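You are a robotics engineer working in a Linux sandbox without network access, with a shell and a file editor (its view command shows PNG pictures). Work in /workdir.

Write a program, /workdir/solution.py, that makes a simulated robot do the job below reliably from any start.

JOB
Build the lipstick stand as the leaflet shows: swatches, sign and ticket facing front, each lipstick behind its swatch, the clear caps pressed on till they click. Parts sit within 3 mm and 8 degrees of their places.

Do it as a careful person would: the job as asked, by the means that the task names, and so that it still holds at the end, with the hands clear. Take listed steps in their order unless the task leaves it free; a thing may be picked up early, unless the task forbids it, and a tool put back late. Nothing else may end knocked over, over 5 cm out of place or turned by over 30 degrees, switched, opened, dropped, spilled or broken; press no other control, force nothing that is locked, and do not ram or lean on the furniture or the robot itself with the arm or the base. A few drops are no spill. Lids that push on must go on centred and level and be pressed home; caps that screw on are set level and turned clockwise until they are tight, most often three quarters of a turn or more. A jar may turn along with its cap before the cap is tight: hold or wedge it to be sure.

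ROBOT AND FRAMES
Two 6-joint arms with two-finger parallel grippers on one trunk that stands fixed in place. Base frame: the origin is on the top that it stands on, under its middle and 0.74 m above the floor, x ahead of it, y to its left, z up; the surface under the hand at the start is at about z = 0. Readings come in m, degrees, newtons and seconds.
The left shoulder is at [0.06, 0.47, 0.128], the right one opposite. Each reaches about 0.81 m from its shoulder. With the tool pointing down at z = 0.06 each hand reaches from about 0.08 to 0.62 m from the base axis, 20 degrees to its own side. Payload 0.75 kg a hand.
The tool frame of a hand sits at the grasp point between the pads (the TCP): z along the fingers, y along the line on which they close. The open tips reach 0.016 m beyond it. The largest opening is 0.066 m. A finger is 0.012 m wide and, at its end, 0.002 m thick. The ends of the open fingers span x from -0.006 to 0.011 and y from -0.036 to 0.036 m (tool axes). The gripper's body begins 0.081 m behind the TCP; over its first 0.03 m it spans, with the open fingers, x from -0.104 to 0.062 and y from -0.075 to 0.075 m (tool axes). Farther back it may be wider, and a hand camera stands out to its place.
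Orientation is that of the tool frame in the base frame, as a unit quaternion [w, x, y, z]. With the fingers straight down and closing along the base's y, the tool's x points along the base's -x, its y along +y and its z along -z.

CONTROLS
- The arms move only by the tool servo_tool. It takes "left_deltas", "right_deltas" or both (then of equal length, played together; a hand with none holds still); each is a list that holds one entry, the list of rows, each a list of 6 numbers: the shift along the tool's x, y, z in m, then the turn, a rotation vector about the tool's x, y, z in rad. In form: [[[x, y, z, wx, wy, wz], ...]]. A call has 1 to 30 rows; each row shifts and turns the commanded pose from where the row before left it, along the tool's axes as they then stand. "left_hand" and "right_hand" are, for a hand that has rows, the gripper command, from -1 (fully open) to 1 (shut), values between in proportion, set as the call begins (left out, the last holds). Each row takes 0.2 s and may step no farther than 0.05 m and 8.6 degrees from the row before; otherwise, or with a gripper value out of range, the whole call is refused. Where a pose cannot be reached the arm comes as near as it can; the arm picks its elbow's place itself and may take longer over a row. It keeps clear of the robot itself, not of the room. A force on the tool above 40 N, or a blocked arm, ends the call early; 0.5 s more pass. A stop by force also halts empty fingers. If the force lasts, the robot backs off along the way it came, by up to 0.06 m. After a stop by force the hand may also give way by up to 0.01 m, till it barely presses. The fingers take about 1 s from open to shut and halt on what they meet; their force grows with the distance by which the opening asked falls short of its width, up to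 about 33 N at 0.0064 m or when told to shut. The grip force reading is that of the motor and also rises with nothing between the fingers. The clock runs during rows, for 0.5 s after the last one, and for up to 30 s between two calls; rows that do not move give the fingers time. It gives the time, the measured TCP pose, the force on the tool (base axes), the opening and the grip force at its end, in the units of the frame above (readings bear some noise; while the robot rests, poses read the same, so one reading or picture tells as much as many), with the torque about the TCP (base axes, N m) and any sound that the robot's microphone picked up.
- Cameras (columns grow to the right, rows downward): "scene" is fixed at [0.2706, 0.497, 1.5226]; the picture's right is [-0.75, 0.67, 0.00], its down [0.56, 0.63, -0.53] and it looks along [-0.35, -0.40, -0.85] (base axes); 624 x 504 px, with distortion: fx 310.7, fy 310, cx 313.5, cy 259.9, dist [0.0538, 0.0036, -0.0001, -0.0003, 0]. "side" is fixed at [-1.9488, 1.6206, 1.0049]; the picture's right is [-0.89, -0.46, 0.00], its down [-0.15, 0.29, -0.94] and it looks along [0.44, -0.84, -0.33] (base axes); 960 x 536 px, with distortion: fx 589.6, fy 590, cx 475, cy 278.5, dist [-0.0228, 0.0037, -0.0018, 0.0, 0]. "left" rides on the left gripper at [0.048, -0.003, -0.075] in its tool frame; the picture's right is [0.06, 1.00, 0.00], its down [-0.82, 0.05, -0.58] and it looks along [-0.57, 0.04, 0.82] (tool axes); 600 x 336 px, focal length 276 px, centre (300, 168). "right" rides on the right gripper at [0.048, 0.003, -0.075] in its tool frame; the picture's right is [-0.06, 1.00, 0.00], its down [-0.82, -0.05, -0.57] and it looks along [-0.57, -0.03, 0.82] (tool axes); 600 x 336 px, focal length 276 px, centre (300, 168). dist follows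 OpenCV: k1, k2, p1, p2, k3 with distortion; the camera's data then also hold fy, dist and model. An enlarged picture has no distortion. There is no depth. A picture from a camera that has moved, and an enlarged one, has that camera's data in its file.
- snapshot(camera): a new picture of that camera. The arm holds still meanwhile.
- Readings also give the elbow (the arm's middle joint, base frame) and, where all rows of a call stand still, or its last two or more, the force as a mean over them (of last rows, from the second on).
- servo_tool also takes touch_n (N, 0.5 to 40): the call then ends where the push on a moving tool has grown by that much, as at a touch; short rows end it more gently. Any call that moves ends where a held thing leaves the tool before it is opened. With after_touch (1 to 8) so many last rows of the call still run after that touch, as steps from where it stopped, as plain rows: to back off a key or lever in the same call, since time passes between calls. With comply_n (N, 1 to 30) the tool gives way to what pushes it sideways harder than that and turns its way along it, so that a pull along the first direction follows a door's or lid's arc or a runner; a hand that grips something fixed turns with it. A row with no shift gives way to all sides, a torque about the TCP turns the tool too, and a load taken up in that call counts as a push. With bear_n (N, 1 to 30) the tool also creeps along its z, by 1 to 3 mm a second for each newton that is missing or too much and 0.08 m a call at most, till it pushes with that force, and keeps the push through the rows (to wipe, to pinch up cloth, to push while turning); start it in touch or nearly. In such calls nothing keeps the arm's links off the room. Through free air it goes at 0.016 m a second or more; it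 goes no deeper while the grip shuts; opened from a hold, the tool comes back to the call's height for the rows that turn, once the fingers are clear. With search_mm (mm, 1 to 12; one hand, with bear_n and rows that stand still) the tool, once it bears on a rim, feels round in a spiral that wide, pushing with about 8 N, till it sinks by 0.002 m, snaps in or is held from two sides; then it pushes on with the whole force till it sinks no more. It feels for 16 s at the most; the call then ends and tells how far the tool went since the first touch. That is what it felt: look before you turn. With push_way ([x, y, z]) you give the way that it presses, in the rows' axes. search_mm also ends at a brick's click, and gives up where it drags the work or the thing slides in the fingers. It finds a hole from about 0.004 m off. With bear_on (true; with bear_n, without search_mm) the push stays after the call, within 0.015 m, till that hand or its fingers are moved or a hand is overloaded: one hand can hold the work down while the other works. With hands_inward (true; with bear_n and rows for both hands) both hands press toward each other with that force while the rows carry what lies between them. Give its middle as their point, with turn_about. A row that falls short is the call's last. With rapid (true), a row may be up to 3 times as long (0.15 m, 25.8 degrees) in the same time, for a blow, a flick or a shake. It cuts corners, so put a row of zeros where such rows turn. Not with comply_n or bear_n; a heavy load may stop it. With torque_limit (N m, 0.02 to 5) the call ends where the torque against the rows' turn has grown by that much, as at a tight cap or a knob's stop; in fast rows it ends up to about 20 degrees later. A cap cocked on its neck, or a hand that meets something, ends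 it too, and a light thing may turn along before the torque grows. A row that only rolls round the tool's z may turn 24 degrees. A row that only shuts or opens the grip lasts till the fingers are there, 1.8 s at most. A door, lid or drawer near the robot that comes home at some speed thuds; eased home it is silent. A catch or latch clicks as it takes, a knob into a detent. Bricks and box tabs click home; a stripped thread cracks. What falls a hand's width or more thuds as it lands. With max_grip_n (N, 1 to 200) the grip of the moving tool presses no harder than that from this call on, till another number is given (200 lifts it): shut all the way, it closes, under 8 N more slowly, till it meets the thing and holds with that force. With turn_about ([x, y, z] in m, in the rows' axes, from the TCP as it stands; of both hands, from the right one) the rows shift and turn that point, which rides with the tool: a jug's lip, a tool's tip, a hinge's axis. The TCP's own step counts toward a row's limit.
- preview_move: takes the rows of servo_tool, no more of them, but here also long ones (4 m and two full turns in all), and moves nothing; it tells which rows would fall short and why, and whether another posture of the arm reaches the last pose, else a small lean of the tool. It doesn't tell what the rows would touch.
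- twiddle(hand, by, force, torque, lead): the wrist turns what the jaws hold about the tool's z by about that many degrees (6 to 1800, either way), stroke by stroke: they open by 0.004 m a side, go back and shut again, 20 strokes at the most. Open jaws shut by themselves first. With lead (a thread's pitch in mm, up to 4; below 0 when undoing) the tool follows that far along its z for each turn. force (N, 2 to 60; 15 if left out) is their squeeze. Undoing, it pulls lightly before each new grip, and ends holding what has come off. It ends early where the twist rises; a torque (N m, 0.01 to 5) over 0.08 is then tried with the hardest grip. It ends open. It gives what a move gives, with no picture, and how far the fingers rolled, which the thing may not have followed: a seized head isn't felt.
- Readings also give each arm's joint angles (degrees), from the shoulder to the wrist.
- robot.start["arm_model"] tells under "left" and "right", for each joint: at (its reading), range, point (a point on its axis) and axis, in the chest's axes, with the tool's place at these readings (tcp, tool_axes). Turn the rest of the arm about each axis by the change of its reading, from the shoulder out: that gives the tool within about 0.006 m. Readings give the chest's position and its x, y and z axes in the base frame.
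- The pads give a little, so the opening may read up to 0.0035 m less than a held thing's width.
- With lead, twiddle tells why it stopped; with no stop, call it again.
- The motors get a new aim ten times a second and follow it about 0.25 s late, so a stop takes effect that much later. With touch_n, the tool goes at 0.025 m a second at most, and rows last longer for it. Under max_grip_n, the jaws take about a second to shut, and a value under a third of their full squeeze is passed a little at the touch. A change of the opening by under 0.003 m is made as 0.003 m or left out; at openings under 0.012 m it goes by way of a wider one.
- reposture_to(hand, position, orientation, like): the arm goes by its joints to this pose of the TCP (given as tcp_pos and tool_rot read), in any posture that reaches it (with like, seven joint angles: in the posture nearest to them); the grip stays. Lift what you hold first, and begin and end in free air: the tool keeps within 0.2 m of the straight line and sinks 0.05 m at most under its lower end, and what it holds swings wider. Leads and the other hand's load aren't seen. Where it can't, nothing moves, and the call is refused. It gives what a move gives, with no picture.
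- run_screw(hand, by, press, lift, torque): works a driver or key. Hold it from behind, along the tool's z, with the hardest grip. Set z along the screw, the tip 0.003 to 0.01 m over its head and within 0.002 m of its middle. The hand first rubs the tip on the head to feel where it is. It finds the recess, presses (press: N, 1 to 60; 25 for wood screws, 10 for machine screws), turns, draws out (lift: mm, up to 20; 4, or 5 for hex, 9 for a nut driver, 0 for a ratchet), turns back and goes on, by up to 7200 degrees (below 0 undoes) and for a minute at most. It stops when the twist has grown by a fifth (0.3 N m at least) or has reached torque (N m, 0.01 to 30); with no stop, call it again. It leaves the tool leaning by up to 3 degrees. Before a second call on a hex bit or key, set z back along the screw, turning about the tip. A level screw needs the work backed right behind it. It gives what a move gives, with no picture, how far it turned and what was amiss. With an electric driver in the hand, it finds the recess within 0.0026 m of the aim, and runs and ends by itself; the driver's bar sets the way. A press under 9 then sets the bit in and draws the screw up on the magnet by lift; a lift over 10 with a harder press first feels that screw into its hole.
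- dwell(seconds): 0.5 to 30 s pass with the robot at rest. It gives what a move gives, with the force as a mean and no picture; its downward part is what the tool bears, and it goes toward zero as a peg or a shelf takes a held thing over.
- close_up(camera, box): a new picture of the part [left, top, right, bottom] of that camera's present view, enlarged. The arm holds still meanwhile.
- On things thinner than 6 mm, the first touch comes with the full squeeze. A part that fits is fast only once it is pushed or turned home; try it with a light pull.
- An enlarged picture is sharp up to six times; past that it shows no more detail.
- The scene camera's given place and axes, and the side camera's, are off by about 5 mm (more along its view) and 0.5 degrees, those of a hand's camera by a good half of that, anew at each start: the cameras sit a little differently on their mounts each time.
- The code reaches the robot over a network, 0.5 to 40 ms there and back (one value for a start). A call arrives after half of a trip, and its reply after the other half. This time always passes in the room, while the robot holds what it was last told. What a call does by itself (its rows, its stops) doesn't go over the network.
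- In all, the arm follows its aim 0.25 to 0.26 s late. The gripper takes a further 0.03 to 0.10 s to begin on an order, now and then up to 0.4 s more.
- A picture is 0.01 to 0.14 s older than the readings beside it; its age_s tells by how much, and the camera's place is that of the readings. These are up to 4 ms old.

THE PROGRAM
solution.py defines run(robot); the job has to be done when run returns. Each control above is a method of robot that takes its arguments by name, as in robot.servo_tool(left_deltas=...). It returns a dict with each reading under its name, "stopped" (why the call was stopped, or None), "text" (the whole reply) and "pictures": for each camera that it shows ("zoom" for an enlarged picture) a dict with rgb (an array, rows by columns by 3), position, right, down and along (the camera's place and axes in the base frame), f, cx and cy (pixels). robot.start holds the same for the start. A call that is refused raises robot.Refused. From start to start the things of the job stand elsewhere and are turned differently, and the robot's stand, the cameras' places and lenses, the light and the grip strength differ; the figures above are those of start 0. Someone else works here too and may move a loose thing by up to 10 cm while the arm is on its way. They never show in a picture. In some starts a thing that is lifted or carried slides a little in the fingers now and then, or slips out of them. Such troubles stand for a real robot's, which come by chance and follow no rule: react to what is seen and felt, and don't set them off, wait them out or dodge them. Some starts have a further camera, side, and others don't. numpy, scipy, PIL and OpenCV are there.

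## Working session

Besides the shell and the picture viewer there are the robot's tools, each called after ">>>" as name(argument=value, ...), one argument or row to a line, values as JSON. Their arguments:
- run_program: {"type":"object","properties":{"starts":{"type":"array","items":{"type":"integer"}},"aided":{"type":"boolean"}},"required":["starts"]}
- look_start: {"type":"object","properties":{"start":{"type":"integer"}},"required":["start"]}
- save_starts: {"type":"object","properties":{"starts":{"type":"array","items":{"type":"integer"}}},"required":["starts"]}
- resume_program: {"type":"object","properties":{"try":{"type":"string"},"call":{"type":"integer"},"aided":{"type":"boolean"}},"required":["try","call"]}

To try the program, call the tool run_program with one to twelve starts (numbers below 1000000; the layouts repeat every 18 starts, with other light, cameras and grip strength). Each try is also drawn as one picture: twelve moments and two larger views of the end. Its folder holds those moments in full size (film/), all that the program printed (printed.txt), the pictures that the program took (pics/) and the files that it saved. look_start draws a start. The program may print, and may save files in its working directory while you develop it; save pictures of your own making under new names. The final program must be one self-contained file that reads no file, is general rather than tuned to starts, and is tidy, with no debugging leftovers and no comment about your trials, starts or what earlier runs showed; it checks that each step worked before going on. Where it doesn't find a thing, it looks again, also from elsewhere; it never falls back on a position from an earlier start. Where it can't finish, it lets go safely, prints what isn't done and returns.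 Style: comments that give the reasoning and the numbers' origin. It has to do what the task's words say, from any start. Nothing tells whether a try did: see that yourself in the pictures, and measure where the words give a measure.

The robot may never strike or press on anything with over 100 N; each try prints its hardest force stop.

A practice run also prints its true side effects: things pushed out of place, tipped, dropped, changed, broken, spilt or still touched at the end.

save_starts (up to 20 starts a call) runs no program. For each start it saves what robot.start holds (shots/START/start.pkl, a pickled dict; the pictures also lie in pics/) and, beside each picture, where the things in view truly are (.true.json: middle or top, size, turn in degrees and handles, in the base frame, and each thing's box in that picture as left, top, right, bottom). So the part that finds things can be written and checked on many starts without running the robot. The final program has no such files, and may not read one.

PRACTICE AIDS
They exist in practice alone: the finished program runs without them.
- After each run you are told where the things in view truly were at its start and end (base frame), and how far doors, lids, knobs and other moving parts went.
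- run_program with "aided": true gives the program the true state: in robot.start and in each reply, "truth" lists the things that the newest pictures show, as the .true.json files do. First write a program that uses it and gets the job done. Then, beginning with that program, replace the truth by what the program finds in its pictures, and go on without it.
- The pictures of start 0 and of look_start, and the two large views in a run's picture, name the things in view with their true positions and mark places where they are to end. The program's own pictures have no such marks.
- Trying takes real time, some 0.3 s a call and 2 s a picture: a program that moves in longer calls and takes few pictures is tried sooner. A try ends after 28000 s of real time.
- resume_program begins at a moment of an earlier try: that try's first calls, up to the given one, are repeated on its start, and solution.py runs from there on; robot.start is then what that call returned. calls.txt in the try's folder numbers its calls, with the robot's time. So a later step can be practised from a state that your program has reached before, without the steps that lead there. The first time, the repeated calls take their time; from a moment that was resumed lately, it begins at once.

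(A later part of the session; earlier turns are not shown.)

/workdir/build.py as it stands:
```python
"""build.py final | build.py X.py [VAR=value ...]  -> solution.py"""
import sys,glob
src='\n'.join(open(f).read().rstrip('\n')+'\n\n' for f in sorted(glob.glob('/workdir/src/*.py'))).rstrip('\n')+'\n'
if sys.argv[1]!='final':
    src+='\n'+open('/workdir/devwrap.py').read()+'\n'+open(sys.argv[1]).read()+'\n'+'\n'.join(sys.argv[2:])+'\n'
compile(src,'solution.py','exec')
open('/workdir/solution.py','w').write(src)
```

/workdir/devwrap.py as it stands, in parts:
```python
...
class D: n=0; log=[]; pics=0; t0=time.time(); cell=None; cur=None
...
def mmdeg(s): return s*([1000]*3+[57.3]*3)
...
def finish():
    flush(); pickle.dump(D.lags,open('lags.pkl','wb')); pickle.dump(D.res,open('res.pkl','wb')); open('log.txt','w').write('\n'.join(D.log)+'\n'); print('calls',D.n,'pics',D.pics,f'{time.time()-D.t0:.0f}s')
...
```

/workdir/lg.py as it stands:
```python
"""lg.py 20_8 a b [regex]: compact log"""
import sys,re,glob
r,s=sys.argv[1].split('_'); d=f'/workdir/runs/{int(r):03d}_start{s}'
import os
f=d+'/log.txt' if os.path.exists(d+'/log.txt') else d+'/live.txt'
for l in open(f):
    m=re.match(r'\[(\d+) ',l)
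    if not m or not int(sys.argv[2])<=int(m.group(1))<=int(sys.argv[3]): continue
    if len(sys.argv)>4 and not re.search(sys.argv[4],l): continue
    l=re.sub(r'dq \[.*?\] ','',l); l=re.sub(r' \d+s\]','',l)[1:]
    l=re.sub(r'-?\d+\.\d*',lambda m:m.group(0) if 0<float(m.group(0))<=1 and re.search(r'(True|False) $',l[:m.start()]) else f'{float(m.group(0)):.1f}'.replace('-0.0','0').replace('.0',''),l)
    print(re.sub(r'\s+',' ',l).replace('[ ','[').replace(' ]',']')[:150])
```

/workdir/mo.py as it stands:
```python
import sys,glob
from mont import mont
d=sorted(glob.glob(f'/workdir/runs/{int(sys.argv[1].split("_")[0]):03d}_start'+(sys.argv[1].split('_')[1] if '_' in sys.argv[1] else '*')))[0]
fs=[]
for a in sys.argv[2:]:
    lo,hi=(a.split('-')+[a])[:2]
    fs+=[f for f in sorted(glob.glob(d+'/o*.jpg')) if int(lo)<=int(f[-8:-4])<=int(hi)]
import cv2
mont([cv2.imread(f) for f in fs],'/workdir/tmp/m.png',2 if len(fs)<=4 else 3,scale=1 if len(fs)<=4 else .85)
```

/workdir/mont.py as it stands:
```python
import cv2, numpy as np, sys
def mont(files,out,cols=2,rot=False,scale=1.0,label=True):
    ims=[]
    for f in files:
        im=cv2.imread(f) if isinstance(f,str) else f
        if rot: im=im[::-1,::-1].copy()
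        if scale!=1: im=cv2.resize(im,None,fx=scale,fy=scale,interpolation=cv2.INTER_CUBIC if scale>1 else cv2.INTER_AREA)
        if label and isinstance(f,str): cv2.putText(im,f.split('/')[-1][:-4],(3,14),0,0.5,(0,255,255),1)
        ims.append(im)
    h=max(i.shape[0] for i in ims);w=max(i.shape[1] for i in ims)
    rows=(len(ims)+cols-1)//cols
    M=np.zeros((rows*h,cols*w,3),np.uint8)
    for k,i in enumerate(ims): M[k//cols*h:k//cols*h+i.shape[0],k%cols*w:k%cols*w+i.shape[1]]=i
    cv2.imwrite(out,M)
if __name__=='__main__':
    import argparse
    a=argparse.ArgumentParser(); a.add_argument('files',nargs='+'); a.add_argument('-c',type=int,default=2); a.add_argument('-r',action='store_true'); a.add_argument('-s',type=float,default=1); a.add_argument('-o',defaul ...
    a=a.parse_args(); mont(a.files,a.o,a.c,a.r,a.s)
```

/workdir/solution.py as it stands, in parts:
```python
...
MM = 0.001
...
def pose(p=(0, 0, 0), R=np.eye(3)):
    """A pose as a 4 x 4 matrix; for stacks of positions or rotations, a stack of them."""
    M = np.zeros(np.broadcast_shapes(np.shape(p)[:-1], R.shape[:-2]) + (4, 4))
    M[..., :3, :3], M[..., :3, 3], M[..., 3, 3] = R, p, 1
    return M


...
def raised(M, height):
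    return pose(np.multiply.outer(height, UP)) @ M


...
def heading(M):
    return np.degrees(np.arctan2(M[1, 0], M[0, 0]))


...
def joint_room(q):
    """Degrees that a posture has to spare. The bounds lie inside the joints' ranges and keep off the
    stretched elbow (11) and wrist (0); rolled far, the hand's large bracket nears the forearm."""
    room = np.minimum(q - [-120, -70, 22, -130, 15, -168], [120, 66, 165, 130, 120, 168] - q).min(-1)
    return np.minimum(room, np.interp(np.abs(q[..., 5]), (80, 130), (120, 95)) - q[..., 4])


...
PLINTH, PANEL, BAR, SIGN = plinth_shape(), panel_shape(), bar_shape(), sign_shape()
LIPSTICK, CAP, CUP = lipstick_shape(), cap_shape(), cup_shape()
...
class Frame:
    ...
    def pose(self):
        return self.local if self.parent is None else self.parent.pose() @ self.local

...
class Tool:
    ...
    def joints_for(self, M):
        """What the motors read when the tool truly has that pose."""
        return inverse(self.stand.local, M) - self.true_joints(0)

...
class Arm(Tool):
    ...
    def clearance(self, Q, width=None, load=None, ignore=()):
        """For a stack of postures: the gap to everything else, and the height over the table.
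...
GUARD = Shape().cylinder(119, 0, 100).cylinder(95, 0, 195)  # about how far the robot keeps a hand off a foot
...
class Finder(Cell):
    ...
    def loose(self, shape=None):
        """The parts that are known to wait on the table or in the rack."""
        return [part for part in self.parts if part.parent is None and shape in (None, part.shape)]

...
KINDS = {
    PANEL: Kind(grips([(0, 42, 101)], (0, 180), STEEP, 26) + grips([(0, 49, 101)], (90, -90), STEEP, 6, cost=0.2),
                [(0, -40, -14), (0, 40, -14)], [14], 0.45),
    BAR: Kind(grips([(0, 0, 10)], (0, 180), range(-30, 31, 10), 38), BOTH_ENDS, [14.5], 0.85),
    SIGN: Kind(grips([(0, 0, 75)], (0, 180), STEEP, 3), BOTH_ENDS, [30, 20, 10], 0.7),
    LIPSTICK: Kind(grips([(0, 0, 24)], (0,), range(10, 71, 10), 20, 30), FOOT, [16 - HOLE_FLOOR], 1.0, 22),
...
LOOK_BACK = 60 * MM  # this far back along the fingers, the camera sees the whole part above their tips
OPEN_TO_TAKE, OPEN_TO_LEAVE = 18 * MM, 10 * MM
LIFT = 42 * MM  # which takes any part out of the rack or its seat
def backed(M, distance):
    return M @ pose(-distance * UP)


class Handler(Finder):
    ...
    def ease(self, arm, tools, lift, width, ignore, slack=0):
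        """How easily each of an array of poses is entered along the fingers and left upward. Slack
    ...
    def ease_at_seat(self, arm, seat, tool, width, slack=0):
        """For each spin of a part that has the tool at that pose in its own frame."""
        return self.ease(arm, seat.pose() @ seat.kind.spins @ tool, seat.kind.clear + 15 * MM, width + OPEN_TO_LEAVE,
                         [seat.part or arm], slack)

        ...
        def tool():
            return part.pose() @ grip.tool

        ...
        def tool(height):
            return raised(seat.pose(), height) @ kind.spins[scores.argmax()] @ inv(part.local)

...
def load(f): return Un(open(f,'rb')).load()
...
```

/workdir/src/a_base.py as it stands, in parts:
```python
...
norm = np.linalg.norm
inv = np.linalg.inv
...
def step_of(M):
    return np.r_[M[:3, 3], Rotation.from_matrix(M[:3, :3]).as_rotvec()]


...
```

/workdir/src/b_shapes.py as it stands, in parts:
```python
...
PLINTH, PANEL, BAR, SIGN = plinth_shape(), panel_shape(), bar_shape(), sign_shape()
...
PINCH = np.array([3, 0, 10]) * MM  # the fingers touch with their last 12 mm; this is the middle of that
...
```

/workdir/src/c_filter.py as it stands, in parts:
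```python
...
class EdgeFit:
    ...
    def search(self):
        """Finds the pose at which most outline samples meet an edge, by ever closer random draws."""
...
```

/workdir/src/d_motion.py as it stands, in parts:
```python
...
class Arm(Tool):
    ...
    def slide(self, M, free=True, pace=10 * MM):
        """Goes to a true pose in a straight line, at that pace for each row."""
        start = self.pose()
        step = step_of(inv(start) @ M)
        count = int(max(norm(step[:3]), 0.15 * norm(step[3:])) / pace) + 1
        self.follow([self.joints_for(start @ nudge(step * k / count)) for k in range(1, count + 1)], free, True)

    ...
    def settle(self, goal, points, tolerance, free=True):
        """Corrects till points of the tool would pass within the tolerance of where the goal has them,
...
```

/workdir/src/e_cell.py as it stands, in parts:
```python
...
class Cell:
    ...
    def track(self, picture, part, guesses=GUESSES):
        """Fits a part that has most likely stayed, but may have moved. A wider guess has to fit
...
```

```bash
cd /workdir && ls runs/034_start26/p01[78]* && cat > t.py <<'E'
from solution import *
import glob
c,pic=load(sorted(glob.glob('runs/034_start26/p0*.pkl'))[-1])
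for p in c.parts:
    if p.parent is None: print(p.name,p.pose()[:3,3]*1000,f'{heading(p.pose()):.0f}',end=' | ')
print()
bars=c.loose(BAR); b=bars[-1]
arm=c.arms[1]
for g in KINDS[BAR].grips:
    tools=b.pose()@g.tool
    ways=np.stack([tools,backed(tools,25*MM),backed(tools,LOOK_BACK),raised(tools,LIFT)])
    Q=arm.joints_for(ways)
    out=[]
    for w in (g.width+OPEN_TO_TAKE,g.width+10*MM):
        out.append(arm.clearance(Q,w,np.zeros((0,3)),[arm.other,GUARD])[0]*1000)
    print(g.tool[:3,2],joint_room(Q),*out)
print(BAR.bounds*np.array(1000))
import cv2
cv2.imwrite('tmp/m.png',pic.rgb[::-1,::-1,::-1].astype('u1'))
E
python t.py
```

```text
runs/034_start26/p0172.pkl
runs/034_start26/p0174.pkl
runs/034_start26/p0176.pkl
runs/034_start26/p0181.pkl
plinth [268.52  17.08  -0.64] -61 | bar [ 415.31 -240.6    -0.02] -97 | ticket [343.9  334.63   7.5 ] -91 | cup [147.63 214.63  -0.01] -1 | cup [214.78 221.77   0.02] 0 | lipstick [ 165.31 -287.59   -0.03] 0 | lipstick [ 163.   -368.34   -0.02] 1 | lipstick [ 264.81 -290.67    0.05] -1 | lipstick [ 159.88 -216.89    0.03] -1 | lipstick [ 265.59 -151.69    0.05] 1 | lipstick [ 277.55 -198.73    0.05] 1 | cap [ 120.88 -299.07   -0.02] 1 | cap [104.62 -21.56   0.  ] -0 | cap [ 219.31 -246.49    0.01] 0 | cap [ 109.7  -223.51    0.01] 0 | cap [ 242.86 -438.3     0.04] 0 | cap [ 210.53 -205.84    0.03] 0 | sign [459.49 274.88   3.86] -90 | bar [ 351.93 -311.95   -0.04] -89 | 
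[-0.5   0.   -0.87] [30.87 34.63 36.4  36.39] [-1.33  8.65 38.66 28.76] [ 0.09  9.4  38.59 28.74]
[-0.34  0.   -0.94] [29.   33.69 39.41 36.69] [-0.34 10.82 43.07 29.07] [ 1.37 11.31 43.32 29.08]
[-0.17  0.   -0.98] [30.72 35.56 42.42 38.92] [-0.28 12.55 46.42 29.6 ] [ 3.68 12.86 46.58 29.65]
[ 0.  0. -1.] [35.51 40.33 38.85 42.34] [-0.18 13.79 47.07 30.35] [ 3.78 13.93 48.26 30.41]
[ 0.17  0.   -0.98] [38.03 33.5  27.08 31.1 ] [ 0.46 13.46 44.7  29.73] [ 3.95 12.78 46.49 29.56]
[ 0.34  0.   -0.94] [29.87 25.27 18.81 22.77] [ 0.9  12.16 43.71 29.05] [ 4.45 11.16 43.15 28.92]
[ 0.5   0.   -0.87] [21.6  17.14 10.84 15.12] [ 0.44 10.63 39.07 28.59] [ 4.4   9.18 38.34 28.5 ]
[ 0.5  -0.   -0.87] [44.18 42.1  35.82 40.13] [ 0.57 10.78 39.31 28.83] [ 4.31  9.4  38.59 28.74]
[ 0.34 -0.   -0.94] [49.21 50.17 43.73 47.71] [ 0.96 12.27 43.87 29.2 ] [ 4.45 11.31 43.32 29.08]
[ 0.17 -0.   -0.98] [42.47 47.17 51.24 50.09] [ 0.38 13.5  44.72 29.8 ] [ 4.01 12.86 46.58 29.65]
[ 0.  0. -1.] [35.71 40.5  47.24 43.77] [-0.11 13.77 46.76 30.33] [ 3.85 13.93 48.26 30.41]
[-0.17  0.   -0.98] [30.9  35.71 42.53 39.06] [-0.21 12.45 46.33 29.51] [ 3.75 12.78 46.49 29.56]
[-0.34  0.   -0.94] [29.12 33.79 39.86 36.8 ] [-0.28 10.63 42.9  28.89] [ 1.77 11.16 43.15 28.92]
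[-0.5   0.   -0.87] [30.92 34.97 36.73 36.81] [-0.78  8.39 38.47 28.5 ] [ 0.22  9.18 38.34 28.5 ]
[[-100.  -19.    0.]
 [ 100.   19.   16.]]
```

```bash
cd /workdir && cat src/b_shapes.py
```

```text
# ----------------------------------------------------------------------------------------------
# Shapes: solids for clearance and hiding, edges for finding and fitting
# ----------------------------------------------------------------------------------------------
# How an edge shows: as any change, as a dark outline, as a dark opening, as a faint fold.
ANY, DARK, HOLE, CREASE = range(4)
# The columns of an edge sample. A cylinder's flank is kept as a point on its axis and a radius.
POINT, TANGENT, FACE1, FACE2, KIND, NUMBER, RADIUS = slice(0, 3), slice(3, 6), slice(6, 9), slice(9, 12), 12, 13, 14


class Shape:
    """A rigid thing in its own frame. Sizes are passed in millimetres and kept in metres."""

    def __init__(self, clear=False):
        self.boxes, self.cylinders, self.clear = [], [], clear
        self.edges = np.zeros((0, 15))

    def add_edge(self, points, tangent, face1, face2, kind, radius=0):
        vectors = [np.broadcast_to(unit(v), points.shape) for v in (tangent, face1, face2)]
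        number = self.edges[-1, NUMBER] + 1 if len(self.edges) else 0
        rows = np.hstack([points * MM, *vectors, np.tile([kind, number, radius * MM], (len(points), 1))])
        self.edges = np.vstack([self.edges, rows])

    def line(self, a, b, face1, face2, kind=ANY, trim=1.5, radius=0):
        a, b = np.array(a, float), np.array(b, float)
        length = norm(b - a)
        trim = min(trim, 0.35 * length)
        along = np.linspace(trim, length - trim, int(np.clip(length / 2, 2, 50)))
        self.add_edge(a + along[:, None] * unit(b - a), b - a, face1, face2, kind, radius)

    def ring(self, centre, radius, face=UP, kind=ANY, wall=1):
        """A circle round a vertical axis, where a face meets a wall that looks outward (1) or inward (-1)."""
        a = np.linspace(0, 2 * np.pi, 32, endpoint=False)
        for out in np.split(np.c_[np.cos(a), np.sin(a), 0 * a], 4):
            self.add_edge(centre + radius * out, np.cross(UP, out), face, wall * out, kind)

    def slot(self, x, y, z, width, length):
        corners = np.array([(-1, -1, 0), (1, -1, 0), (1, 1, 0), (-1, 1, 0)]) * [width / 2, length / 2, 0] + [x, y, z]
        for a, b in zip(corners, np.roll(corners, -1, 0)):
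            self.line(a, b, UP, np.cross(UP, b - a), HOLE)

    def imprint(self, xs, y, zs):
        """A printed rectangle on a face that looks to the front."""
        corners = np.array([(xs[0], y, zs[0]), (xs[1], y, zs[0]), (xs[1], y, zs[1]), (xs[0], y, zs[1])])
        for a, b in zip(corners, np.roll(corners, -1, 0)):
            self.line(a, b, (0, -1, 0), 0 * UP)

    def prism(self, outline, axis, low, high, kind=ANY, trim=1.5):
        """The edges of an anticlockwise outline that is drawn out along an axis."""
        along = np.eye(3)[axis]
        corners = np.array(outline, float) @ np.eye(3)[[(axis + 1) % 3, (axis + 2) % 3]]
        sides = np.roll(corners, -1, 0) - corners
        normals = np.cross(sides, along)
        for k, corner in enumerate(corners):
            for level, face in ((low, -along), (high, along)):
                start = corner + level * along
                self.line(start, start + sides[k], face, normals[k], kind, trim)
            if trim < 2 and sides[k] @ normals[k - 1] < 0:  # a wide trim marks rounded corners
                self.line(corner + low * along, corner + high * along, normals[k - 1], normals[k], kind)

    def box(self, xs, ys, zs):
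        self.boxes.append(np.array([xs, ys, zs], float).T * MM)
        return self

    def block(self, width, depth, low, high, kind=ANY, trim=1.5):
        x, y = width / 2, depth / 2
        self.prism([(-x, -y), (x, -y), (x, y), (-x, y)], 2, low, high, kind, trim)
        return self.box((-x, x), (-y, y), (low, high))

    def cylinder(self, radius, low, high):
        self.cylinders.append((radius * MM, low * MM, high * MM))
        return self

    def flanks(self, radius, low, high):
        for side in (-1, 1):
            self.line((0, 0, low), (0, 0, high), 0 * UP, 0 * UP, radius=side * radius)

    def seen_from(self, eye, edges):
        """For an eye in the shape's frame, or a column of eyes: where those edge samples lie, which
        of them face it, and which are mere folds between two faces that it both sees."""
        sight, radius, hole = eye - edges[:, POINT], edges[:, RADIUS], edges[:, KIND] == HOLE
        grazing = 0.03 * np.sqrt(dot(sight, sight))
        front1, front2 = (dot(sight, edges[:, face]) > grazing for face in (FACE1, FACE2))
        points, facing = np.broadcast_to(edges[:, POINT], sight.shape), front1 | (front2 & ~hole)
        if radius.any():
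            x, y = sight[..., 0], sight[..., 1]
            angle = np.arctan2(y, x) + np.arccos(np.clip(radius / (np.hypot(x, y) + 1e-9), -1, 1))
            points = points + radius[:, None] * np.stack([np.cos(angle), np.sin(angle), 0 * x], -1)
            facing = np.where(radius != 0, np.hypot(x, y) > 2 * np.abs(radius), facing)
        return points, facing, front1 & front2 & ~hole

    def breadth(self, eye):
        """How broad the shape shows to an eye in its frame, up to about 1. Seen edge on, a flat
        part is a mere line, which any straight edge would match."""
        size = np.ptp(self.bounds, axis=0)
        return np.abs(unit(eye - np.mean(self.bounds, 0))) @ (size.min() / size)

    def distance(self, points):
        """Signed distance of points from the solids."""
        gaps = [np.maximum(low - points, points - high) for low, high in self.boxes]
        for radius, low, high in self.cylinders:
            z = points[..., 2]
            gaps.append(np.stack([norm(points[..., :2], axis=-1) - radius, low - z, z - high], -1))
        return np.min([norm(np.maximum(g, 0), axis=-1) + np.minimum(g.max(-1), 0) for g in gaps], 0)

    def hides(self, eye, points, grow):
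        """Which points lie behind the solids, grown by that much, as seen from the eye."""
        ray = points - eye + 1e-12
        hidden = np.zeros(ray.shape[:-1], bool)
        for low, high in self.boxes:
            t0, t1 = (low - grow - eye) / ray, (high + grow - eye) / ray
            hidden |= np.maximum(np.minimum(t0, t1).max(-1), 0) < np.minimum(np.maximum(t0, t1).min(-1), 1)
        for radius, low, high in self.cylinders:
            a, b, c = ((u * v)[..., :2].sum(-1) for u, v in ((ray, ray), (ray, eye), (eye, eye)))
            half = np.sqrt(np.maximum(b * b - a * (c - (radius + grow) ** 2), 0))
            t0, t1 = (low - grow - eye[..., 2]) / ray[..., 2], (high + grow - eye[..., 2]) / ray[..., 2]
            enter = np.maximum((-b - half) / a, np.minimum(t0, t1))
            leave = np.minimum((-b + half) / a, np.maximum(t0, t1))
            hidden |= np.maximum(enter, 0) < np.minimum(leave, 1)
        return hidden

    def pieces(self):
        """The corner points of each solid."""
        around = turn(2, np.arange(0, 360, 30))[:, :, 0]
        return ([np.array(list(itertools.product(*box.T))) for box in self.boxes]
                + [np.vstack([r * around + low * UP, r * around + high * UP]) for r, low, high in self.cylinders])

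    def corners(self):
        return np.vstack(self.pieces())

    def bounds(self):
        return self.corners.min(0), self.corners.max(0)

    def skin(self):
        """Points on the shape, close enough together to stand for it in a test of clearance."""
        straight = self.edges[(self.edges[:, KIND] != HOLE) & (self.edges[:, RADIUS] == 0), POINT]
        return np.vstack([self.corners, straight[::len(straight) // 70 + 1]])


# A part's frame has x to the right, y to the back and z up as the stand is seen from the front.
PLINTH_TOP, PANEL_X, PANEL_Y, TICKET_Y, CUP_X, CUP_Y = 22, 85, 25, -66, 75, -58
LOW_STEP, HIGH_STEP, NOTCH = (0, -34, 16), (0, 8, 56), (0, 41.5, 80)  # where parts rest on a panel
HOLE_PITCH, HOLE_FLOOR, COLLAR = 46.7, 4, 31.7  # in a bar, and the height of a lipstick's case
TICKET_DEPTH, CUP_DEPTH, RACK_TOP = 10, 8, 18


def plinth_shape():
    s = Shape().block(220, 170, 2, PLINTH_TOP, DARK, trim=6)
    for side in (-1, 1):
        s.slot(side * PANEL_X, PANEL_Y, PLINTH_TOP, 6.9, 81)
        s.ring((side * CUP_X, CUP_Y, PLINTH_TOP), 18.5, kind=HOLE, wall=-1)
    s.slot(0, TICKET_Y, PLINTH_TOP, 71, 4)
    return s


def panel_shape():
    """The origin is on the shoulder, over the middle of the tenon."""
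    s = Shape()
    s.prism([(-55, 0), (-40, 0), (-40, -14), (40, -14), (40, 0), (55, 0), (55, 110), (43.7, 110), (43.7, 90),
             (39.5, 90), (39.5, 110), (29, 110), (29, 56), (16, 56), (16, 70.5), (0, 70.5), (0, 56), (-13, 56),
             (-13, 16), (-26, 16), (-26, 30.5), (-42, 30.5), (-42, 16), (-55, 16)], 0, -3, 3)
    for ys, zs in (((-40, 40), (-14, 16)), ((-55, 55), (0, 16)), ((-42, -26), (0, 30.5)), ((-13, 55), (0, 56)),
                   ((0, 16), (0, 70.5)), ((29, 55), (0, 110))):
        s.box((-3, 3), ys, zs)
    return s


def bar_shape():
    s = Shape().block(200, 38, 0, 16, trim=4)
    for x in (-HOLE_PITCH, 0, HOLE_PITCH):
        s.ring((x, 0, 15.7), 11.3, kind=HOLE, wall=-1)
        s.imprint((x - 17, x + 17), -19, (2, 14))
    for side in (-1, 1):
        s.slot(side * PANEL_X, 0, 15.6, 7.7, 17.8)
    return s


def sign_shape():
    """Its two slits straddle the panels' posts."""
    s = Shape().box((-100, 100), (-1.5, 1.5), (0, 85))
    slit = [(side * PANEL_X + dx, z) for side in (1, -1) for dx, z in ((3.75, 0), (3.75, 10), (-3.75, 10), (-3.75, 0))]
    outline = [(-100, 82), (-97, 85), (97, 85), (100, 82), (100, 0), *slit, (-100, 0)]
    s.prism([(z, x) for x, z in outline], 1, -1.5, 1.5)
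    s.imprint((-96, 96), -1.5, (29, 82.5))
    return s


def lipstick_shape():
    s = Shape().cylinder(10, 0, COLLAR).cylinder(8, COLLAR, 48).cylinder(6, 48, 68)
    for radius, low, high in ((10, 0, COLLAR), (8, COLLAR + 2, 48), (6, 50, 59)):
        s.flanks(radius, low, high)
    s.ring((0, 0, 0), 10, -UP)
    s.ring((0, 0, COLLAR), 10)
    s.ring((0, 0, 48), 8)
    return s


def cap_shape():
    """Its top is bevelled and 1.7 mm thick. The far wall of the bore shows through as a darker band."""
    s = Shape(clear=True).cylinder(10.5, 0, 43)
    s.flanks(10.5, 0, 42)
    s.ring((0, 0, 0), 10.5, -UP)
    s.ring((0, 0, 42.7), 9.7)
    s.flanks(8.5, 1, 41)
    s.ring((0, 0, 0.7), 8.6, 0 * UP, wall=-1)
    s.ring((0, 0, 41.3), 8.5, 0 * UP, wall=-1)
    return s


def cup_shape():
    s = Shape().cylinder(17.8, 0, 42)
    s.flanks(17.8, 0, 42)
    s.ring((0, 0, 0), 17.8, -UP)
    s.ring((0, 0, 42), 17.8)
    s.ring((0, 0, 41.5), 15, kind=HOLE, wall=-1)
    return s


PLINTH, PANEL, BAR, SIGN = plinth_shape(), panel_shape(), bar_shape(), sign_shape()
LIPSTICK, CAP, CUP = lipstick_shape(), cap_shape(), cup_shape()
TICKET = Shape().block(70, 3, 0, 40)

PINCH = np.array([3, 0, 10]) * MM  # the fingers touch with their last 12 mm; this is the middle of that
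# The edges of a finger that its own camera sees against the room: the near outer edge, the tip of
# the inner face and that face's far edge, each with its outward side. y counts from the inner face.
FINGER_EDGES = (((8.3, 1.9, 15.6), (14, 13.9, -12.4), (1, 0, 1)),
                ((8.3, 0, 15.6), (-1.5, 0, 15.7), (0, -1, 0)),
                ((-1.5, 0, 15.7), (-19.5, 5, -33.9), (0, -1, 0)))
# Convex pieces of a finger (blade, knuckle, root), as sections: z, x from, x to, y from, y to.
FINGER_PIECES = (((16.2, -2, 8.5, 0, 1.8), (-35, -18.5, 21, 4, 16.5)),
                 ((-27, 12, 22, 3, 15), (-36, 12, 27.5, 3, 18), (-46, 8, 27, 3, 18)),
                 ((-35, -18.5, 21, 4, 16.5), (-52, -22, 22, 4, 40), (-62, -22, 22, 4, 40)))
# Sections that enclose the whole finger, and balls (x, y, z, radius) that enclose the rest of the
# hand: rail, camera, the large bracket opposite it, motor and wrist.
FINGER_HULL = np.array([(-81, -22, 22, 0, 22), (-60, -22, 27, 4, 19), (-35, -20, 27.5, 4, 18),
                        (-12, -12, 16, 2, 13), (16, -2, 8.5, 0, 2)])
HAND_BALLS = MM * np.array([(x, y, -98, 18) for x in (-9, 9) for y in range(-60, 61, 20)]
                           + [(49, 0, -84, 17), (34, 0, -96, 14), (-84, -12, -126, 27), (-84, 12, -126, 27),
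                              (-48, 0, -135, 24), (0, 0, -130, 33), (0, 0, -165, 35), (0, 0, -200, 42)])


def finger_shape(width):
    s = Shape()
    for side in (-1, 1):
        mirror, half = np.array([1, side, 1]), np.array([0, width / MM / 2, 0])
        for a, b, out in FINGER_EDGES:
            a, b, out = (a + half) * mirror, (b + half) * mirror, out * mirror
            for start, end in ((a, (a + b) / 2), ((a + b) / 2, b)):
                s.line(start, end, out, out, DARK, trim=1)
    return s


def finger_sections(levels):
    return zip(levels, *(np.interp(levels, FINGER_HULL[:, 0], column) for column in FINGER_HULL.T[1:]))


def hand_shape(width):
    """The hand as solids, for the other arm to keep off and to look past."""
    s = Shape().box((-27, 27), (-78, 78), (-116, -81)).box((27, 66), (-17, 17), (-110, -67))
    s.box((-111, 0), (-39, 39), (-160, -99)).cylinder(42, -240, -110)
    sections, half = list(finger_sections((16, 9, 1, -9, -21, -36, -81))), width / MM / 2
    for (top, _, _, inner, _), (bottom, x0, x1, _, outer) in zip(sections, sections[1:]):
        s.box((x0, x1), (half + inner, half + outer), (bottom, top))
        s.box((x0, x1), (-half - outer, -half - inner), (bottom, top))
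    return s


def finger_pieces(width):
    """The corner points of each convex piece of both fingers, in the tool frame."""
    return [np.array([(x * MM, side * (y * MM + width / 2), z * MM)
                      for z, x0, x1, y0, y1 in piece for x in (x0, x1) for y in (y0, y1)])
            for side in (-1, 1) for piece in FINGER_PIECES]


def finger_points(width):
    """Points over the surface of both fingers, in the tool frame."""
    sections = finger_sections((16, 11, 5, -2, -10, -19, -29, -40, -52, -66))
    one = MM * np.array([(x, y, z) for z, x0, x1, y0, y1 in sections
                         for x in np.linspace(x0, x1, 4) for y in (y0, y1)]) + [0, width / 2, 0]
    return np.vstack([one, one * [1, -1, 1]])
```

```bash
cd /workdir && cat > t.py <<'E'
from solution import *
c,_,_=load('runs/034_start21/state_0760.pkl')
for p in c.parts:
    if p.parent is None: print(p.name,p.pose()[:3,3]*1000,p.pose()[:3,2],end=' | ')
print()
seats=list(itertools.islice(c.seats(),17)); seat=seats[16]
cap=c.loose(CAP)[0]; kind=seat.kind
for arm in c.arms:
  for g in kind.grips+kind.other_grips:
    put=c.ease_at_seat(arm,seat,g.tool,g.width)
    take=c.ease(arm,cap.pose()@kind.spins@g.tool,LIFT,g.width+OPEN_TO_TAKE,[])
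    if max(put.max(),take.max())>-9: print(arm.hand,f'{np.degrees(np.arctan2(g.tool[0,2],-g.tool[2,2])):.0f}','put',f'{put.max():.1f}',(put>-9).sum(),'take',f'{take.max():.1f}',(take>-9).sum())
E
python t.py; grep -h "choose cap" runs/033_start3/log.txt | cut -c1-170
```

```text
plinth [318.23   2.58  -0.61] [-0. -0.  1.] | ticket [339.94 340.88   7.88] [-0.01  0.01  1.  ] | cup [191.22 216.88   0.05] [-0.  0.  1.] | cup [107.53  97.91  -0.02] [-0. -0.  1.] | cap [ 190.48 -359.49   10.29] [-0.8  -0.6   0.02] | 
left 10 put 2.3 3 take -inf 0
left 20 put 2.6 5 take -inf 0
left 30 put 2.6 7 take -inf 0
left 40 put 2.5 5 take -inf 0
left 50 put 2.5 3 take -inf 0
left 60 put 2.4 3 take -inf 0
left 70 put 2.2 2 take -inf 0
left -60 put 2.2 3 take -inf 0
left -45 put 2.4 3 take -inf 0
left -30 put 2.4 4 take -inf 0
left -15 put 1.8 4 take -inf 0
right 0 put 2.7 8 take -inf 0
right 10 put 2.8 7 take -inf 0
right 20 put 2.7 7 take -inf 0
right 30 put 2.6 8 take -inf 0
right 40 put 2.6 8 take -inf 0
right 50 put 2.5 6 take -inf 0
right 60 put 2.4 7 take -inf 0
right 70 put 2.3 4 take -inf 0
right -120 put -inf 0 take 2.7 1
right -105 put -inf 0 take 2.5 1
right -75 put 2.2 2 take -inf 0
right -60 put 2.3 6 take -inf 0
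right -45 put 2.4 6 take -inf 0
right -30 put 2.5 6 take -inf 0
right -15 put 2.5 7 take -inf 0
right 0 put 2.6 8 take -inf 0
right 75 put 2.1 2 take -inf 0
right 90 put 1.1 2 take -inf 0
[473 831s] choose cap [ 345.54 -164.84    0.02] right toolz [ 0.5   0.   -0.87] toolx [-0.87  0.   -0.5 ] w=21 spin 120 t=1.0
[517 890s] choose cap [ 227.09 -218.62    0.  ] right toolz [ 0.34  0.   -0.94] toolx [-0.94  0.   -0.34] w=21 spin 150 t=1.0
[566 961s] choose cap [ 223.17 -170.11    0.01] right toolz [ 0.34  0.   -0.94] toolx [-0.94  0.   -0.34] w=21 spin 150 t=1.2
[603 1010s] choose cap [ 213.97 -306.53    0.  ] right toolz [ 0.34  0.   -0.94] toolx [-0.94  0.   -0.34] w=21 spin 150 t=1.5
[651 1085s] choose cap [ 152.02 -382.22    9.79] right toolz [ 0.77  0.   -0.64] toolx [-0.64  0.   -0.77] w=21 spin -90 t=0.8
[709 1175s] choose cap [ 100.73 -324.57   -0.01] right toolz [ 0.5   0.   -0.87] toolx [-0.87  0.   -0.5 ] w=21 spin -165 t=0.8
```

```bash
cd /workdir && for s in 16 32 21; do n=$(grep "STEP 4" runs/034_start$s/log.txt | sed 's/^\[\([0-9]*\).*/\1/'); echo "== $s from $n"; python lg.py 34_$s $n $((n+34)) | grep -v "fit \|best_v\|settle" | cut -c1-140 | head -32; done
```

```text
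== 16 from 224
224 track right f=342 panel True 0.99 n=109 z=1.1 [-0.2 -0.5 -0.3 0 0.2 0.3] 
224 track right f=342 panel False 0 n=0 z=0 [0 0 0 0 0 0] 
224 track right f=342 bar True 0.96 n=159 z=0.3 [-0.1 0 0 0.1 0.2 -0.1] 
224 seat error bar 1.5 0.3 0.1 
224 DONE 3 +H 
224 STEP 4 sign 
224 read sign [] -90->-90 
225 choose sign [458.5 235.6 2.9] left toolz [0.5 0 -0.9] toolx [-0.9 0 -0.5] w=3 spin 0 t=0.5 
226 grip left 21 -> 21.4 0 
227 follow_chain left 17 mm [-1.2 -1.4 -1.1] F [9.3, -2.5, 0.1] w=21.4 
228 track left f=407 sign True 0.96 n=74 z=1.5 [0.2 -0.9 -0.3 0 0.1 0] 
229 slide left 4 mm [-0.8 0.3 -1.9] F [-0.1, 0.6, 3.7] w=21.4 
231 track left f=349 sign True 0.97 n=75 z=1 [0 -0.3 -0.2 0 0 0] 
232 slide left 5 mm [-0.1 2 -1.6] F [0, 0.2, 2.8] w=21.4 
234 grip left 0 -> 2.2 26.3 
235 STOP stopped in row 9 (left hand): the held thing left the tool; the commanded pose is now the measured one 
235 TROUBLE sign the left arm was stopped in row 9 (left hand): the held thing left the tool; the commanded pose is now the measured one 
237 grip left 13.2 -> 13.1 0.1 
238 slide left 7 mm [0.5 -1.3 8.6] F [0.6, -1.1, -4.1] w=13.1 
238 strike_off sign [458.1 234.5 44.8] 
239 grip left 66 -> 65.6 0.1 
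241 follow_chain left 5 mm [-0.9 1.3 -4.9] F [8.8, -3.7, 0.2] w=65.6 
243 follow_chain left 15 mm [-0.2 1.4 -3] F [4.1, -5, 1] w=65.6 
245 follow_chain left 16 mm [1.5 -1.4 -2.1] F [-7.5, 4.7, -3.7] w=65.6 
248 follow_chain left 23 mm [-0.6 0.7 -2.5] F [-10.8, 4.3, -2.2] w=65.6 
250 follow_chain left 28 mm [-0.4 -0.5 0.7] F [5.8, 0.6, 1.4] w=65.6 
252 follow_chain left 10 mm [-0.2 0.6 0.2] F [0.4, -1.3, -4.3] w=65.6 
253 grip right 66 -> 65.9 0.1 
255 follow_chain right 8 mm [2.2 -0.6 0.1] F [-10.1, -9.8, -3.9] w=65.9 
257 follow_chain right 8 mm [0.9 -0.3 1.2] F [11.9, 8.8, 1.6] w=65.9 
== 32 from 282
282 track right f=360 panel True 0.98 n=99 z=1.6 [-0.6 -0.1 0.8 0.1 -0.1 0.2] 
282 track right f=360 panel False 0 n=0 z=0 [0 0 0 0 0 0] 
282 track right f=360 bar True 0.96 n=181 z=1.4 [-1.5 -0.2 -0.9 0.6 -0.3 0.1] 
282 seat error bar 1.6 -0.3 0.4 
282 DONE 3 +H 
282 STEP 4 sign 
282 read sign [] -90->-90 
283 choose sign [451.2 277.2 3.7] left toolz [0.3 0 -1] toolx [-1 0 -0.3] w=3 spin 0 t=0.5 
284 grip left 21 -> 20.8 0.1 
285 follow_chain left 13 mm [-2.5 0.4 0.6] F [9.3, -2.4, 1] w=20.8 
286 track left f=381 sign True 0.97 n=74 z=1 [-0.5 0 -0.5 -0.1 0.1 0] 
287 slide left 4 mm [-0.5 0.2 -1.4] F [1, 0.3, 3.2] w=20.8 
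289 track left f=326 sign True 1.00 n=74 z=0.5 [0.1 -0.1 0.1 0 0 0] 
290 slide left 5 mm [-0.1 -1 -0.2] F [0.9, -0.1, 3] w=20.8 
292 grip left 0 -> 2.2 29.7 
293 STOP stopped in row 9 (left hand): the held thing left the tool; the commanded pose is now the measured one 
293 TROUBLE sign the left arm was stopped in row 9 (left hand): the held thing left the tool; the commanded pose is now the measured one 
295 grip left 13.2 -> 13 0 
296 slide left 7 mm [0.9 1.3 6.4] F [1.3, -0.2, -4.1] w=13 
296 strike_off sign [451.3 278.3 45.9] 
297 grip left 66 -> 65.4 0 
299 follow_chain left 8 mm [1.2 0.7 -4.4] F [6.9, -1.1, 1.4] w=65.4 
301 follow_chain left 13 mm [0.7 -1.8 -4.9] F [-4.2, 4.1, -1.4] w=65.4 
303 follow_chain left 18 mm [-0.1 0.3 -4.4] F [2.7, -4.9, 0.4] w=65.4 
306 follow_chain left 33 mm [0.9 0.2 -0.2] F [-10.1, 3.1, -3.9] w=65.4 
308 follow_chain left 29 mm [-0.3 -1.4 0.4] F [-0.2, 0, 3.5] w=65.4 
310 follow_chain left 14 mm [-0.3 0.6 -1.6] F [-2.6, 1.2, -4.4] w=65.4 
311 grip right 66 -> 66 0.1 
313 follow_chain right 6 mm [-1.2 -0.6 -0.4] F [11.7, 12.6, 3.9] w=66 
315 follow_chain right 7 mm [-1.5 0 -3.4] F [-6, -13.3, -6.1] w=66 
== 21 from 218
218 track right f=379 panel True 0.97 n=99 z=0.5 [-0.2 0 0.1 -0.1 0.1 0.2] 
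218 track right f=379 panel False 0 n=0 z=0 [0 0 0 0 0 0] 
218 track right f=379 bar True 0.93 n=170 z=1.8 [0.9 0.5 -0.8 -0.2 0.6 0.2] 
218 seat error bar 0.6 0.5 0.5 
218 DONE 3 +H 
218 STEP 4 sign 
218 read sign [] -90->-90 
219 choose sign [455.3 282.1 3.8] left toolz [0.5 0 -0.9] toolx [-0.9 0 -0.5] w=3 spin 0 t=0.7 
220 grip left 21 -> 21.4 0 
221 follow_chain left 22 mm [-2.6 -0.2 -2] F [10, -1.7, 0] w=21.4 
222 track left f=411 sign True 1.00 n=77 z=0.4 [0 0.1 0.1 0 0 0] 
223 slide left 4 mm [-0.3 0.2 0.1] F [1.8, 0.2, 2.5] w=21.4 
224 track left f=357 sign True 1.00 n=77 z=0.7 [0 0.2 0 0 0 0] 
225 slide left 5 mm [-0.2 0.7 0.2] F [1.8, -0.5, 3.2] w=21.4 
226 grip left 0 -> 2.1 32.9 
227 TROUBLE sign the sign slipped out of the fingers 
228 STOP stopped in row 1 (left hand): the held thing left the tool; the commanded pose is now the measured one 
228 TROUBLE sign the left arm was stopped in row 1 (left hand): the held thing left the tool; the commanded pose is now the measured one 
229 grip left 30 -> 29.9 0.1 
230 slide left 4 mm [3.1 -1.3 7.1] F [-0.3, -0.1, -5.1] w=29.9 
231 choose sign [456.7 282.8 44.9] left toolz [0.5 0 -0.9] toolx [-0.9 0 -0.5] w=3 spin 0 t=0.2 
232 grip left 21 -> 20.9 0.1 
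234 follow_chain left 2 mm [2.5 0.5 0.5] F [-7.8, 1.3, -2.4] w=20.9 
235 track left f=276 sign False 0.47 n=81 z=2.7 [0 0 0 0 0 0] 
235 TROUBLE sign the sign isn't where it was 
235 strike_off sign [456.7 282.8 44.9] 
236 grip left 66 -> 66 0 
237 follow_chain left 9 mm [-0.2 0.1 -1] F [8, -4.3, 0.3] w=66 
239 follow_chain left 15 mm [-1 -0.9 1] F [1.2, -0.6, 3.6] w=66 
241 follow_chain left 23 mm [0.3 1.4 -0.3] F [-7.8, 5.9, -2.9] w=66 
244 follow_chain left 26 mm [0.4 -1.3 1.2] F [3.2, -2.3, 2.5] w=66 
246 follow_chain left 13 mm [0.2 1.4 -0.4] F [-3.5, -0.1, -3.9] w=66 
```

```bash
cd /workdir && cat > t.py <<'E'
import re,glob,collections,numpy as np
out=collections.defaultdict(list)
for f in sorted(glob.glob('runs/03[134]_start*/log.txt')):
    held=None
    for l in open(f):
        m=re.search(r'choose (\w+) .*? (left|right) toolz',l)
        if m: cand=m.groups()
        if re.search(r'grip \w+ 0.0 ->',l) and 'cand' in globals() and cand: held=cand; cand=None
        if 'TROUBLE' in l: held=None
        m=re.search(r'track (\w+) f=\d+ (\w+) (\w+) ([\d.]+) n=(\d+) z=([\d.]+) \[(.*?)\]',l)
        if m and held and (m.group(2),m.group(1))==held:
            v=np.array(m.group(7).split(),float)
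            out[held[0]].append((np.linalg.norm(v[:3]),np.linalg.norm(v[3:]),f[5:-8],l.split()[0],m.group(3),m.group(4))); held=None
for k,v in out.items():
    a=np.array([x[:2] for x in v]); print(k,len(v),'median',np.median(a,0).round(1),[f'{x[2][1:3]}_{x[2][9:]}{x[3]} {x[0]:.1f}mm {x[1]:.1f}d {x[4][0]}' for x in v if x[0]>2.5 or x[1]>2.5 or x[4]=='False'])
E
python t.py
```

```text
panel 56 median [0.9 0.4] ['31_14[106 4.3mm 0.2d T', '33_3[125 8.4mm 1.3d T', '34_21[85 4.0mm 1.8d T', '34_21[121 10.6mm 0.3d T']
bar 52 median [0.8 0.5] ['34_29[187 2.5mm 1.3d T']
sign 26 median [1.  0.5] ['31_12[249 2.7mm 2.6d T', '31_14[210 13.7mm 10.9d T', '31_6[210 9.9mm 6.6d T', '33_4[257 4.8mm 3.6d T', '34_16[276 3.3mm 1.7d T', '34_17[227 4.3mm 2.5d T', '34_24[247 5.0mm 2.7d T']
lipstick 155 median [1.  0.7] ['31_13[399 0.7mm 4.2d T', '33_2[330 1.5mm 2.6d T']
cap 147 median [0.6 0.4] ['31_6[722 3.3mm 1.1d T', '33_3[579 3.3mm 0.6d T', '33_3[664 4.3mm 3.1d T', '34_32[751 5.1mm 1.3d T']
ticket 23 median [0.7 0.6] ['33_10[736 1.8mm 2.6d T']
cup 46 median [0.7 0.6] []
```

```bash
cd /workdir && python mo.py 34_16 231-246 && python lg.py 34_16 257 285 "try_at|choose|track|grip|PECK" | cut -c1-140; python lg.py 34_21 246 275 "try_at|choose|track|grip|PECK" | cut -c1-140
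```

```text
264 try_at sign True [459.1 231.4] -90 lean 0 [0.9] 6 
265 choose sign [455.5 231.3 4.2] left toolz [0.5 0 -0.9] toolx [0.9 0 0.5] w=3 spin 0 t=4.1 
266 grip left 21 -> 21.1 0.1 
268 track left f=276 sign True 0.97 n=70 z=1.6 [-0.3 0.8 0.4 0 0 0] 
270 track left f=276 sign True 0.95 n=42 z=0.2 [0 0 0 0 0 0] 
272 grip left 0 -> 2.2 25.9 
276 track left f=276 panel True 0.86 n=29 z=0.7 [-0.2 0.4 0 0 0 0.1] 
276 track left f=276 panel True 0.93 n=74 z=0.3 [0 0.1 0 0 0 0] 
276 track left f=276 sign True 0.93 n=44 z=1.8 [0 -3.3 -0.3 -1.7 -0.1 0.1] 
278 track right f=588 panel False 0 n=7 z=0 [0 0 0 0 0 0] 
278 track right f=588 panel True 1.00 n=55 z=0.7 [0.1 0.4 0 -0.1 0.1 0] 
278 track right f=588 sign True 0.83 n=144 z=4 [-3.2 2.1 0.4 1.2 1.9 0.8] 
280 track right f=666 panel True 0.98 n=65 z=0.7 [0.2 -0.1 -0.5 -0.1 0 0] 
280 track right f=666 panel False 0 n=0 z=0 [0 0 0 0 0 0] 
280 track right f=666 sign True 0.97 n=101 z=1.3 [4.3 -0.7 1.3 -0.5 -1.7 0.3] 
283 track right f=625 panel False 0 n=0 z=0 [0 0 0 0 0 0] 
283 track right f=625 panel True 1.00 n=68 z=0.7 [0.1 0 -0.2 -0.1 -0.1 -0.1] 
283 track right f=625 sign True 0.96 n=85 z=1.9 [-0.3 1.1 0 0.9 -0.2 -1.1] 
247 grip right 66 -> 66 0.1 
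254 try_at sign True [451.3 281.8] -89 lean 0 [0.8 0.8 0.9 0.9] 6 closer 1 n=118 
255 choose sign [455.7 281.1 4.2] left toolz [0.5 0 -0.9] toolx [-0.9 0 -0.5] w=3 spin 0 t=0.4 
256 grip left 21 -> 20.5 0.1 
258 track left f=415 sign True 0.97 n=78 z=0.7 [-0.2 -0.1 -0.3 0 0.1 0] 
260 track left f=360 sign True 1.00 n=77 z=0.8 [-0.1 0 -0.2 0 0.1 -0.1] 
263 grip left 0 -> 2.1 33.3 
267 track left f=276 panel False 0 n=0 z=0 [0 0 0 0 0 0] 
267 track left f=276 panel True 1.00 n=48 z=0.3 [0 0.1 0 0.1 0 0] 
267 track left f=276 sign True 0.95 n=38 z=0.9 [0.5 0.7 -0.1 -0.1 -0.4 0.1] 
269 track right f=778 panel False 0 n=3 z=0 [0 0 0 0 0 0] 
269 track right f=778 panel True 1.00 n=65 z=1.2 [0.1 0.8 0.2 -0.1 0 -0.1] 
269 track right f=778 sign True 0.87 n=154 z=0.9 [0.6 0.5 -0.6 0.4 -0.1 0.1] 
272 track right f=681 panel True 0.97 n=74 z=0.7 [0.4 0.1 -0.2 0 -0.2 -0.1] 
272 track right f=681 panel False 0 n=0 z=0 [0 0 0 0 0 0] 
272 track right f=681 sign True 0.80 n=102 z=0.7 [-0.1 -3 1.9 -2 0.6 1.6] 
275 track right f=276 panel True 1.00 n=68 z=0.8 [0.3 0.1 -0.5 -0.1 -0.1 0] 
275 track right f=276 panel True 1.00 n=104 z=1.2 [0 0.5 -0.1 0.2 0.1 -0.1] 
275 track right f=276 sign True 0.99 n=164 z=2.7 [0.3 2.6 -0.7 1.8 -0.2 -1.5] 
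```

View /workdir/tmp/m.png

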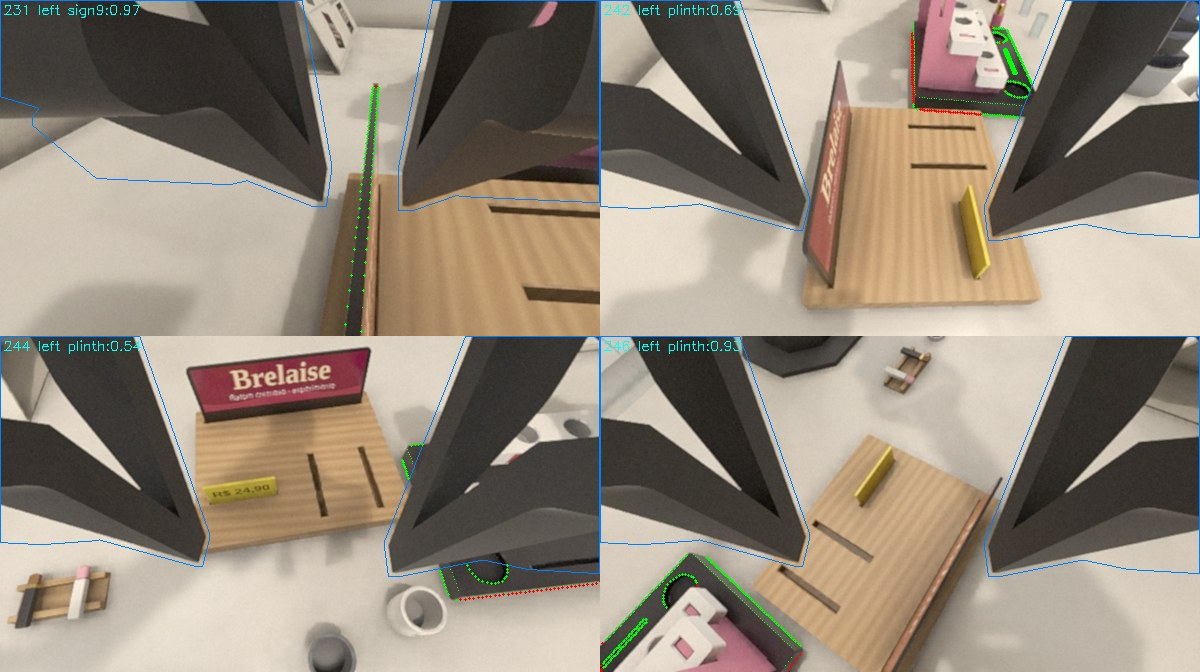

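```bash
cd /workdir && cat > x10.py <<'E'
def run(robot):
    D.robot=robot
    c,pic=load(RESUME); D.n=int(RESUME[-8:-4])
    part,arm,grip=c.tried_grips[-1][0],c.arms[0],None
    grip=[g for g in KINDS[SIGN].grips if np.allclose(g.tool[:3,2],[.5,0,-.866],atol=.01) and g.tool[0,0]<0][0]
    c.track(pic,part)
    tips = PINCH + np.outer((-0.5, 0.5), (0, grip.width, 0))
    tool=lambda: part.pose()@grip.tool
    arm.slide(tool(), pace=6 * MM)
    arm.settle(arm.joints_for(tool()), tips, 0.7 * MM)
    arm.grip(0)
    print('sign lean',part.pose()[:3,2]*57.3,'tool err',mmdeg(step_of(inv(tool())@arm.pose())))
    M=arm.pose()
    for k in range(1,10):
        try: arm.slide(raised(M,k*5*MM),free=False,pace=6*MM)
        except Stuck as e: print(e)
        print(k,(arm.pose()-M)[:3,3]*1000,mmdeg(step_of(inv(M)@arm.pose()))[3:],c.reply['left_contact_force'],c.reply['left_wrist_torque'],arm.width*1000)
    finish()
E
python build.py x10.py "RESUME='/workdir/runs/034_start16/p0231.pkl'"; sed -n 228,238p runs/034_start16/calls.txt
```

```text
228 503.6 s close_up
229 505.2 s servo_tool
230 505.9 s servo_tool
231 506.0 s close_up
232 507.7 s servo_tool
233 508.5 s servo_tool
234 509.4 s servo_tool
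235 512.6 s servo_tool
236 513.3 s servo_tool
237 514.2 s servo_tool
238 516.4 s servo_tool
```

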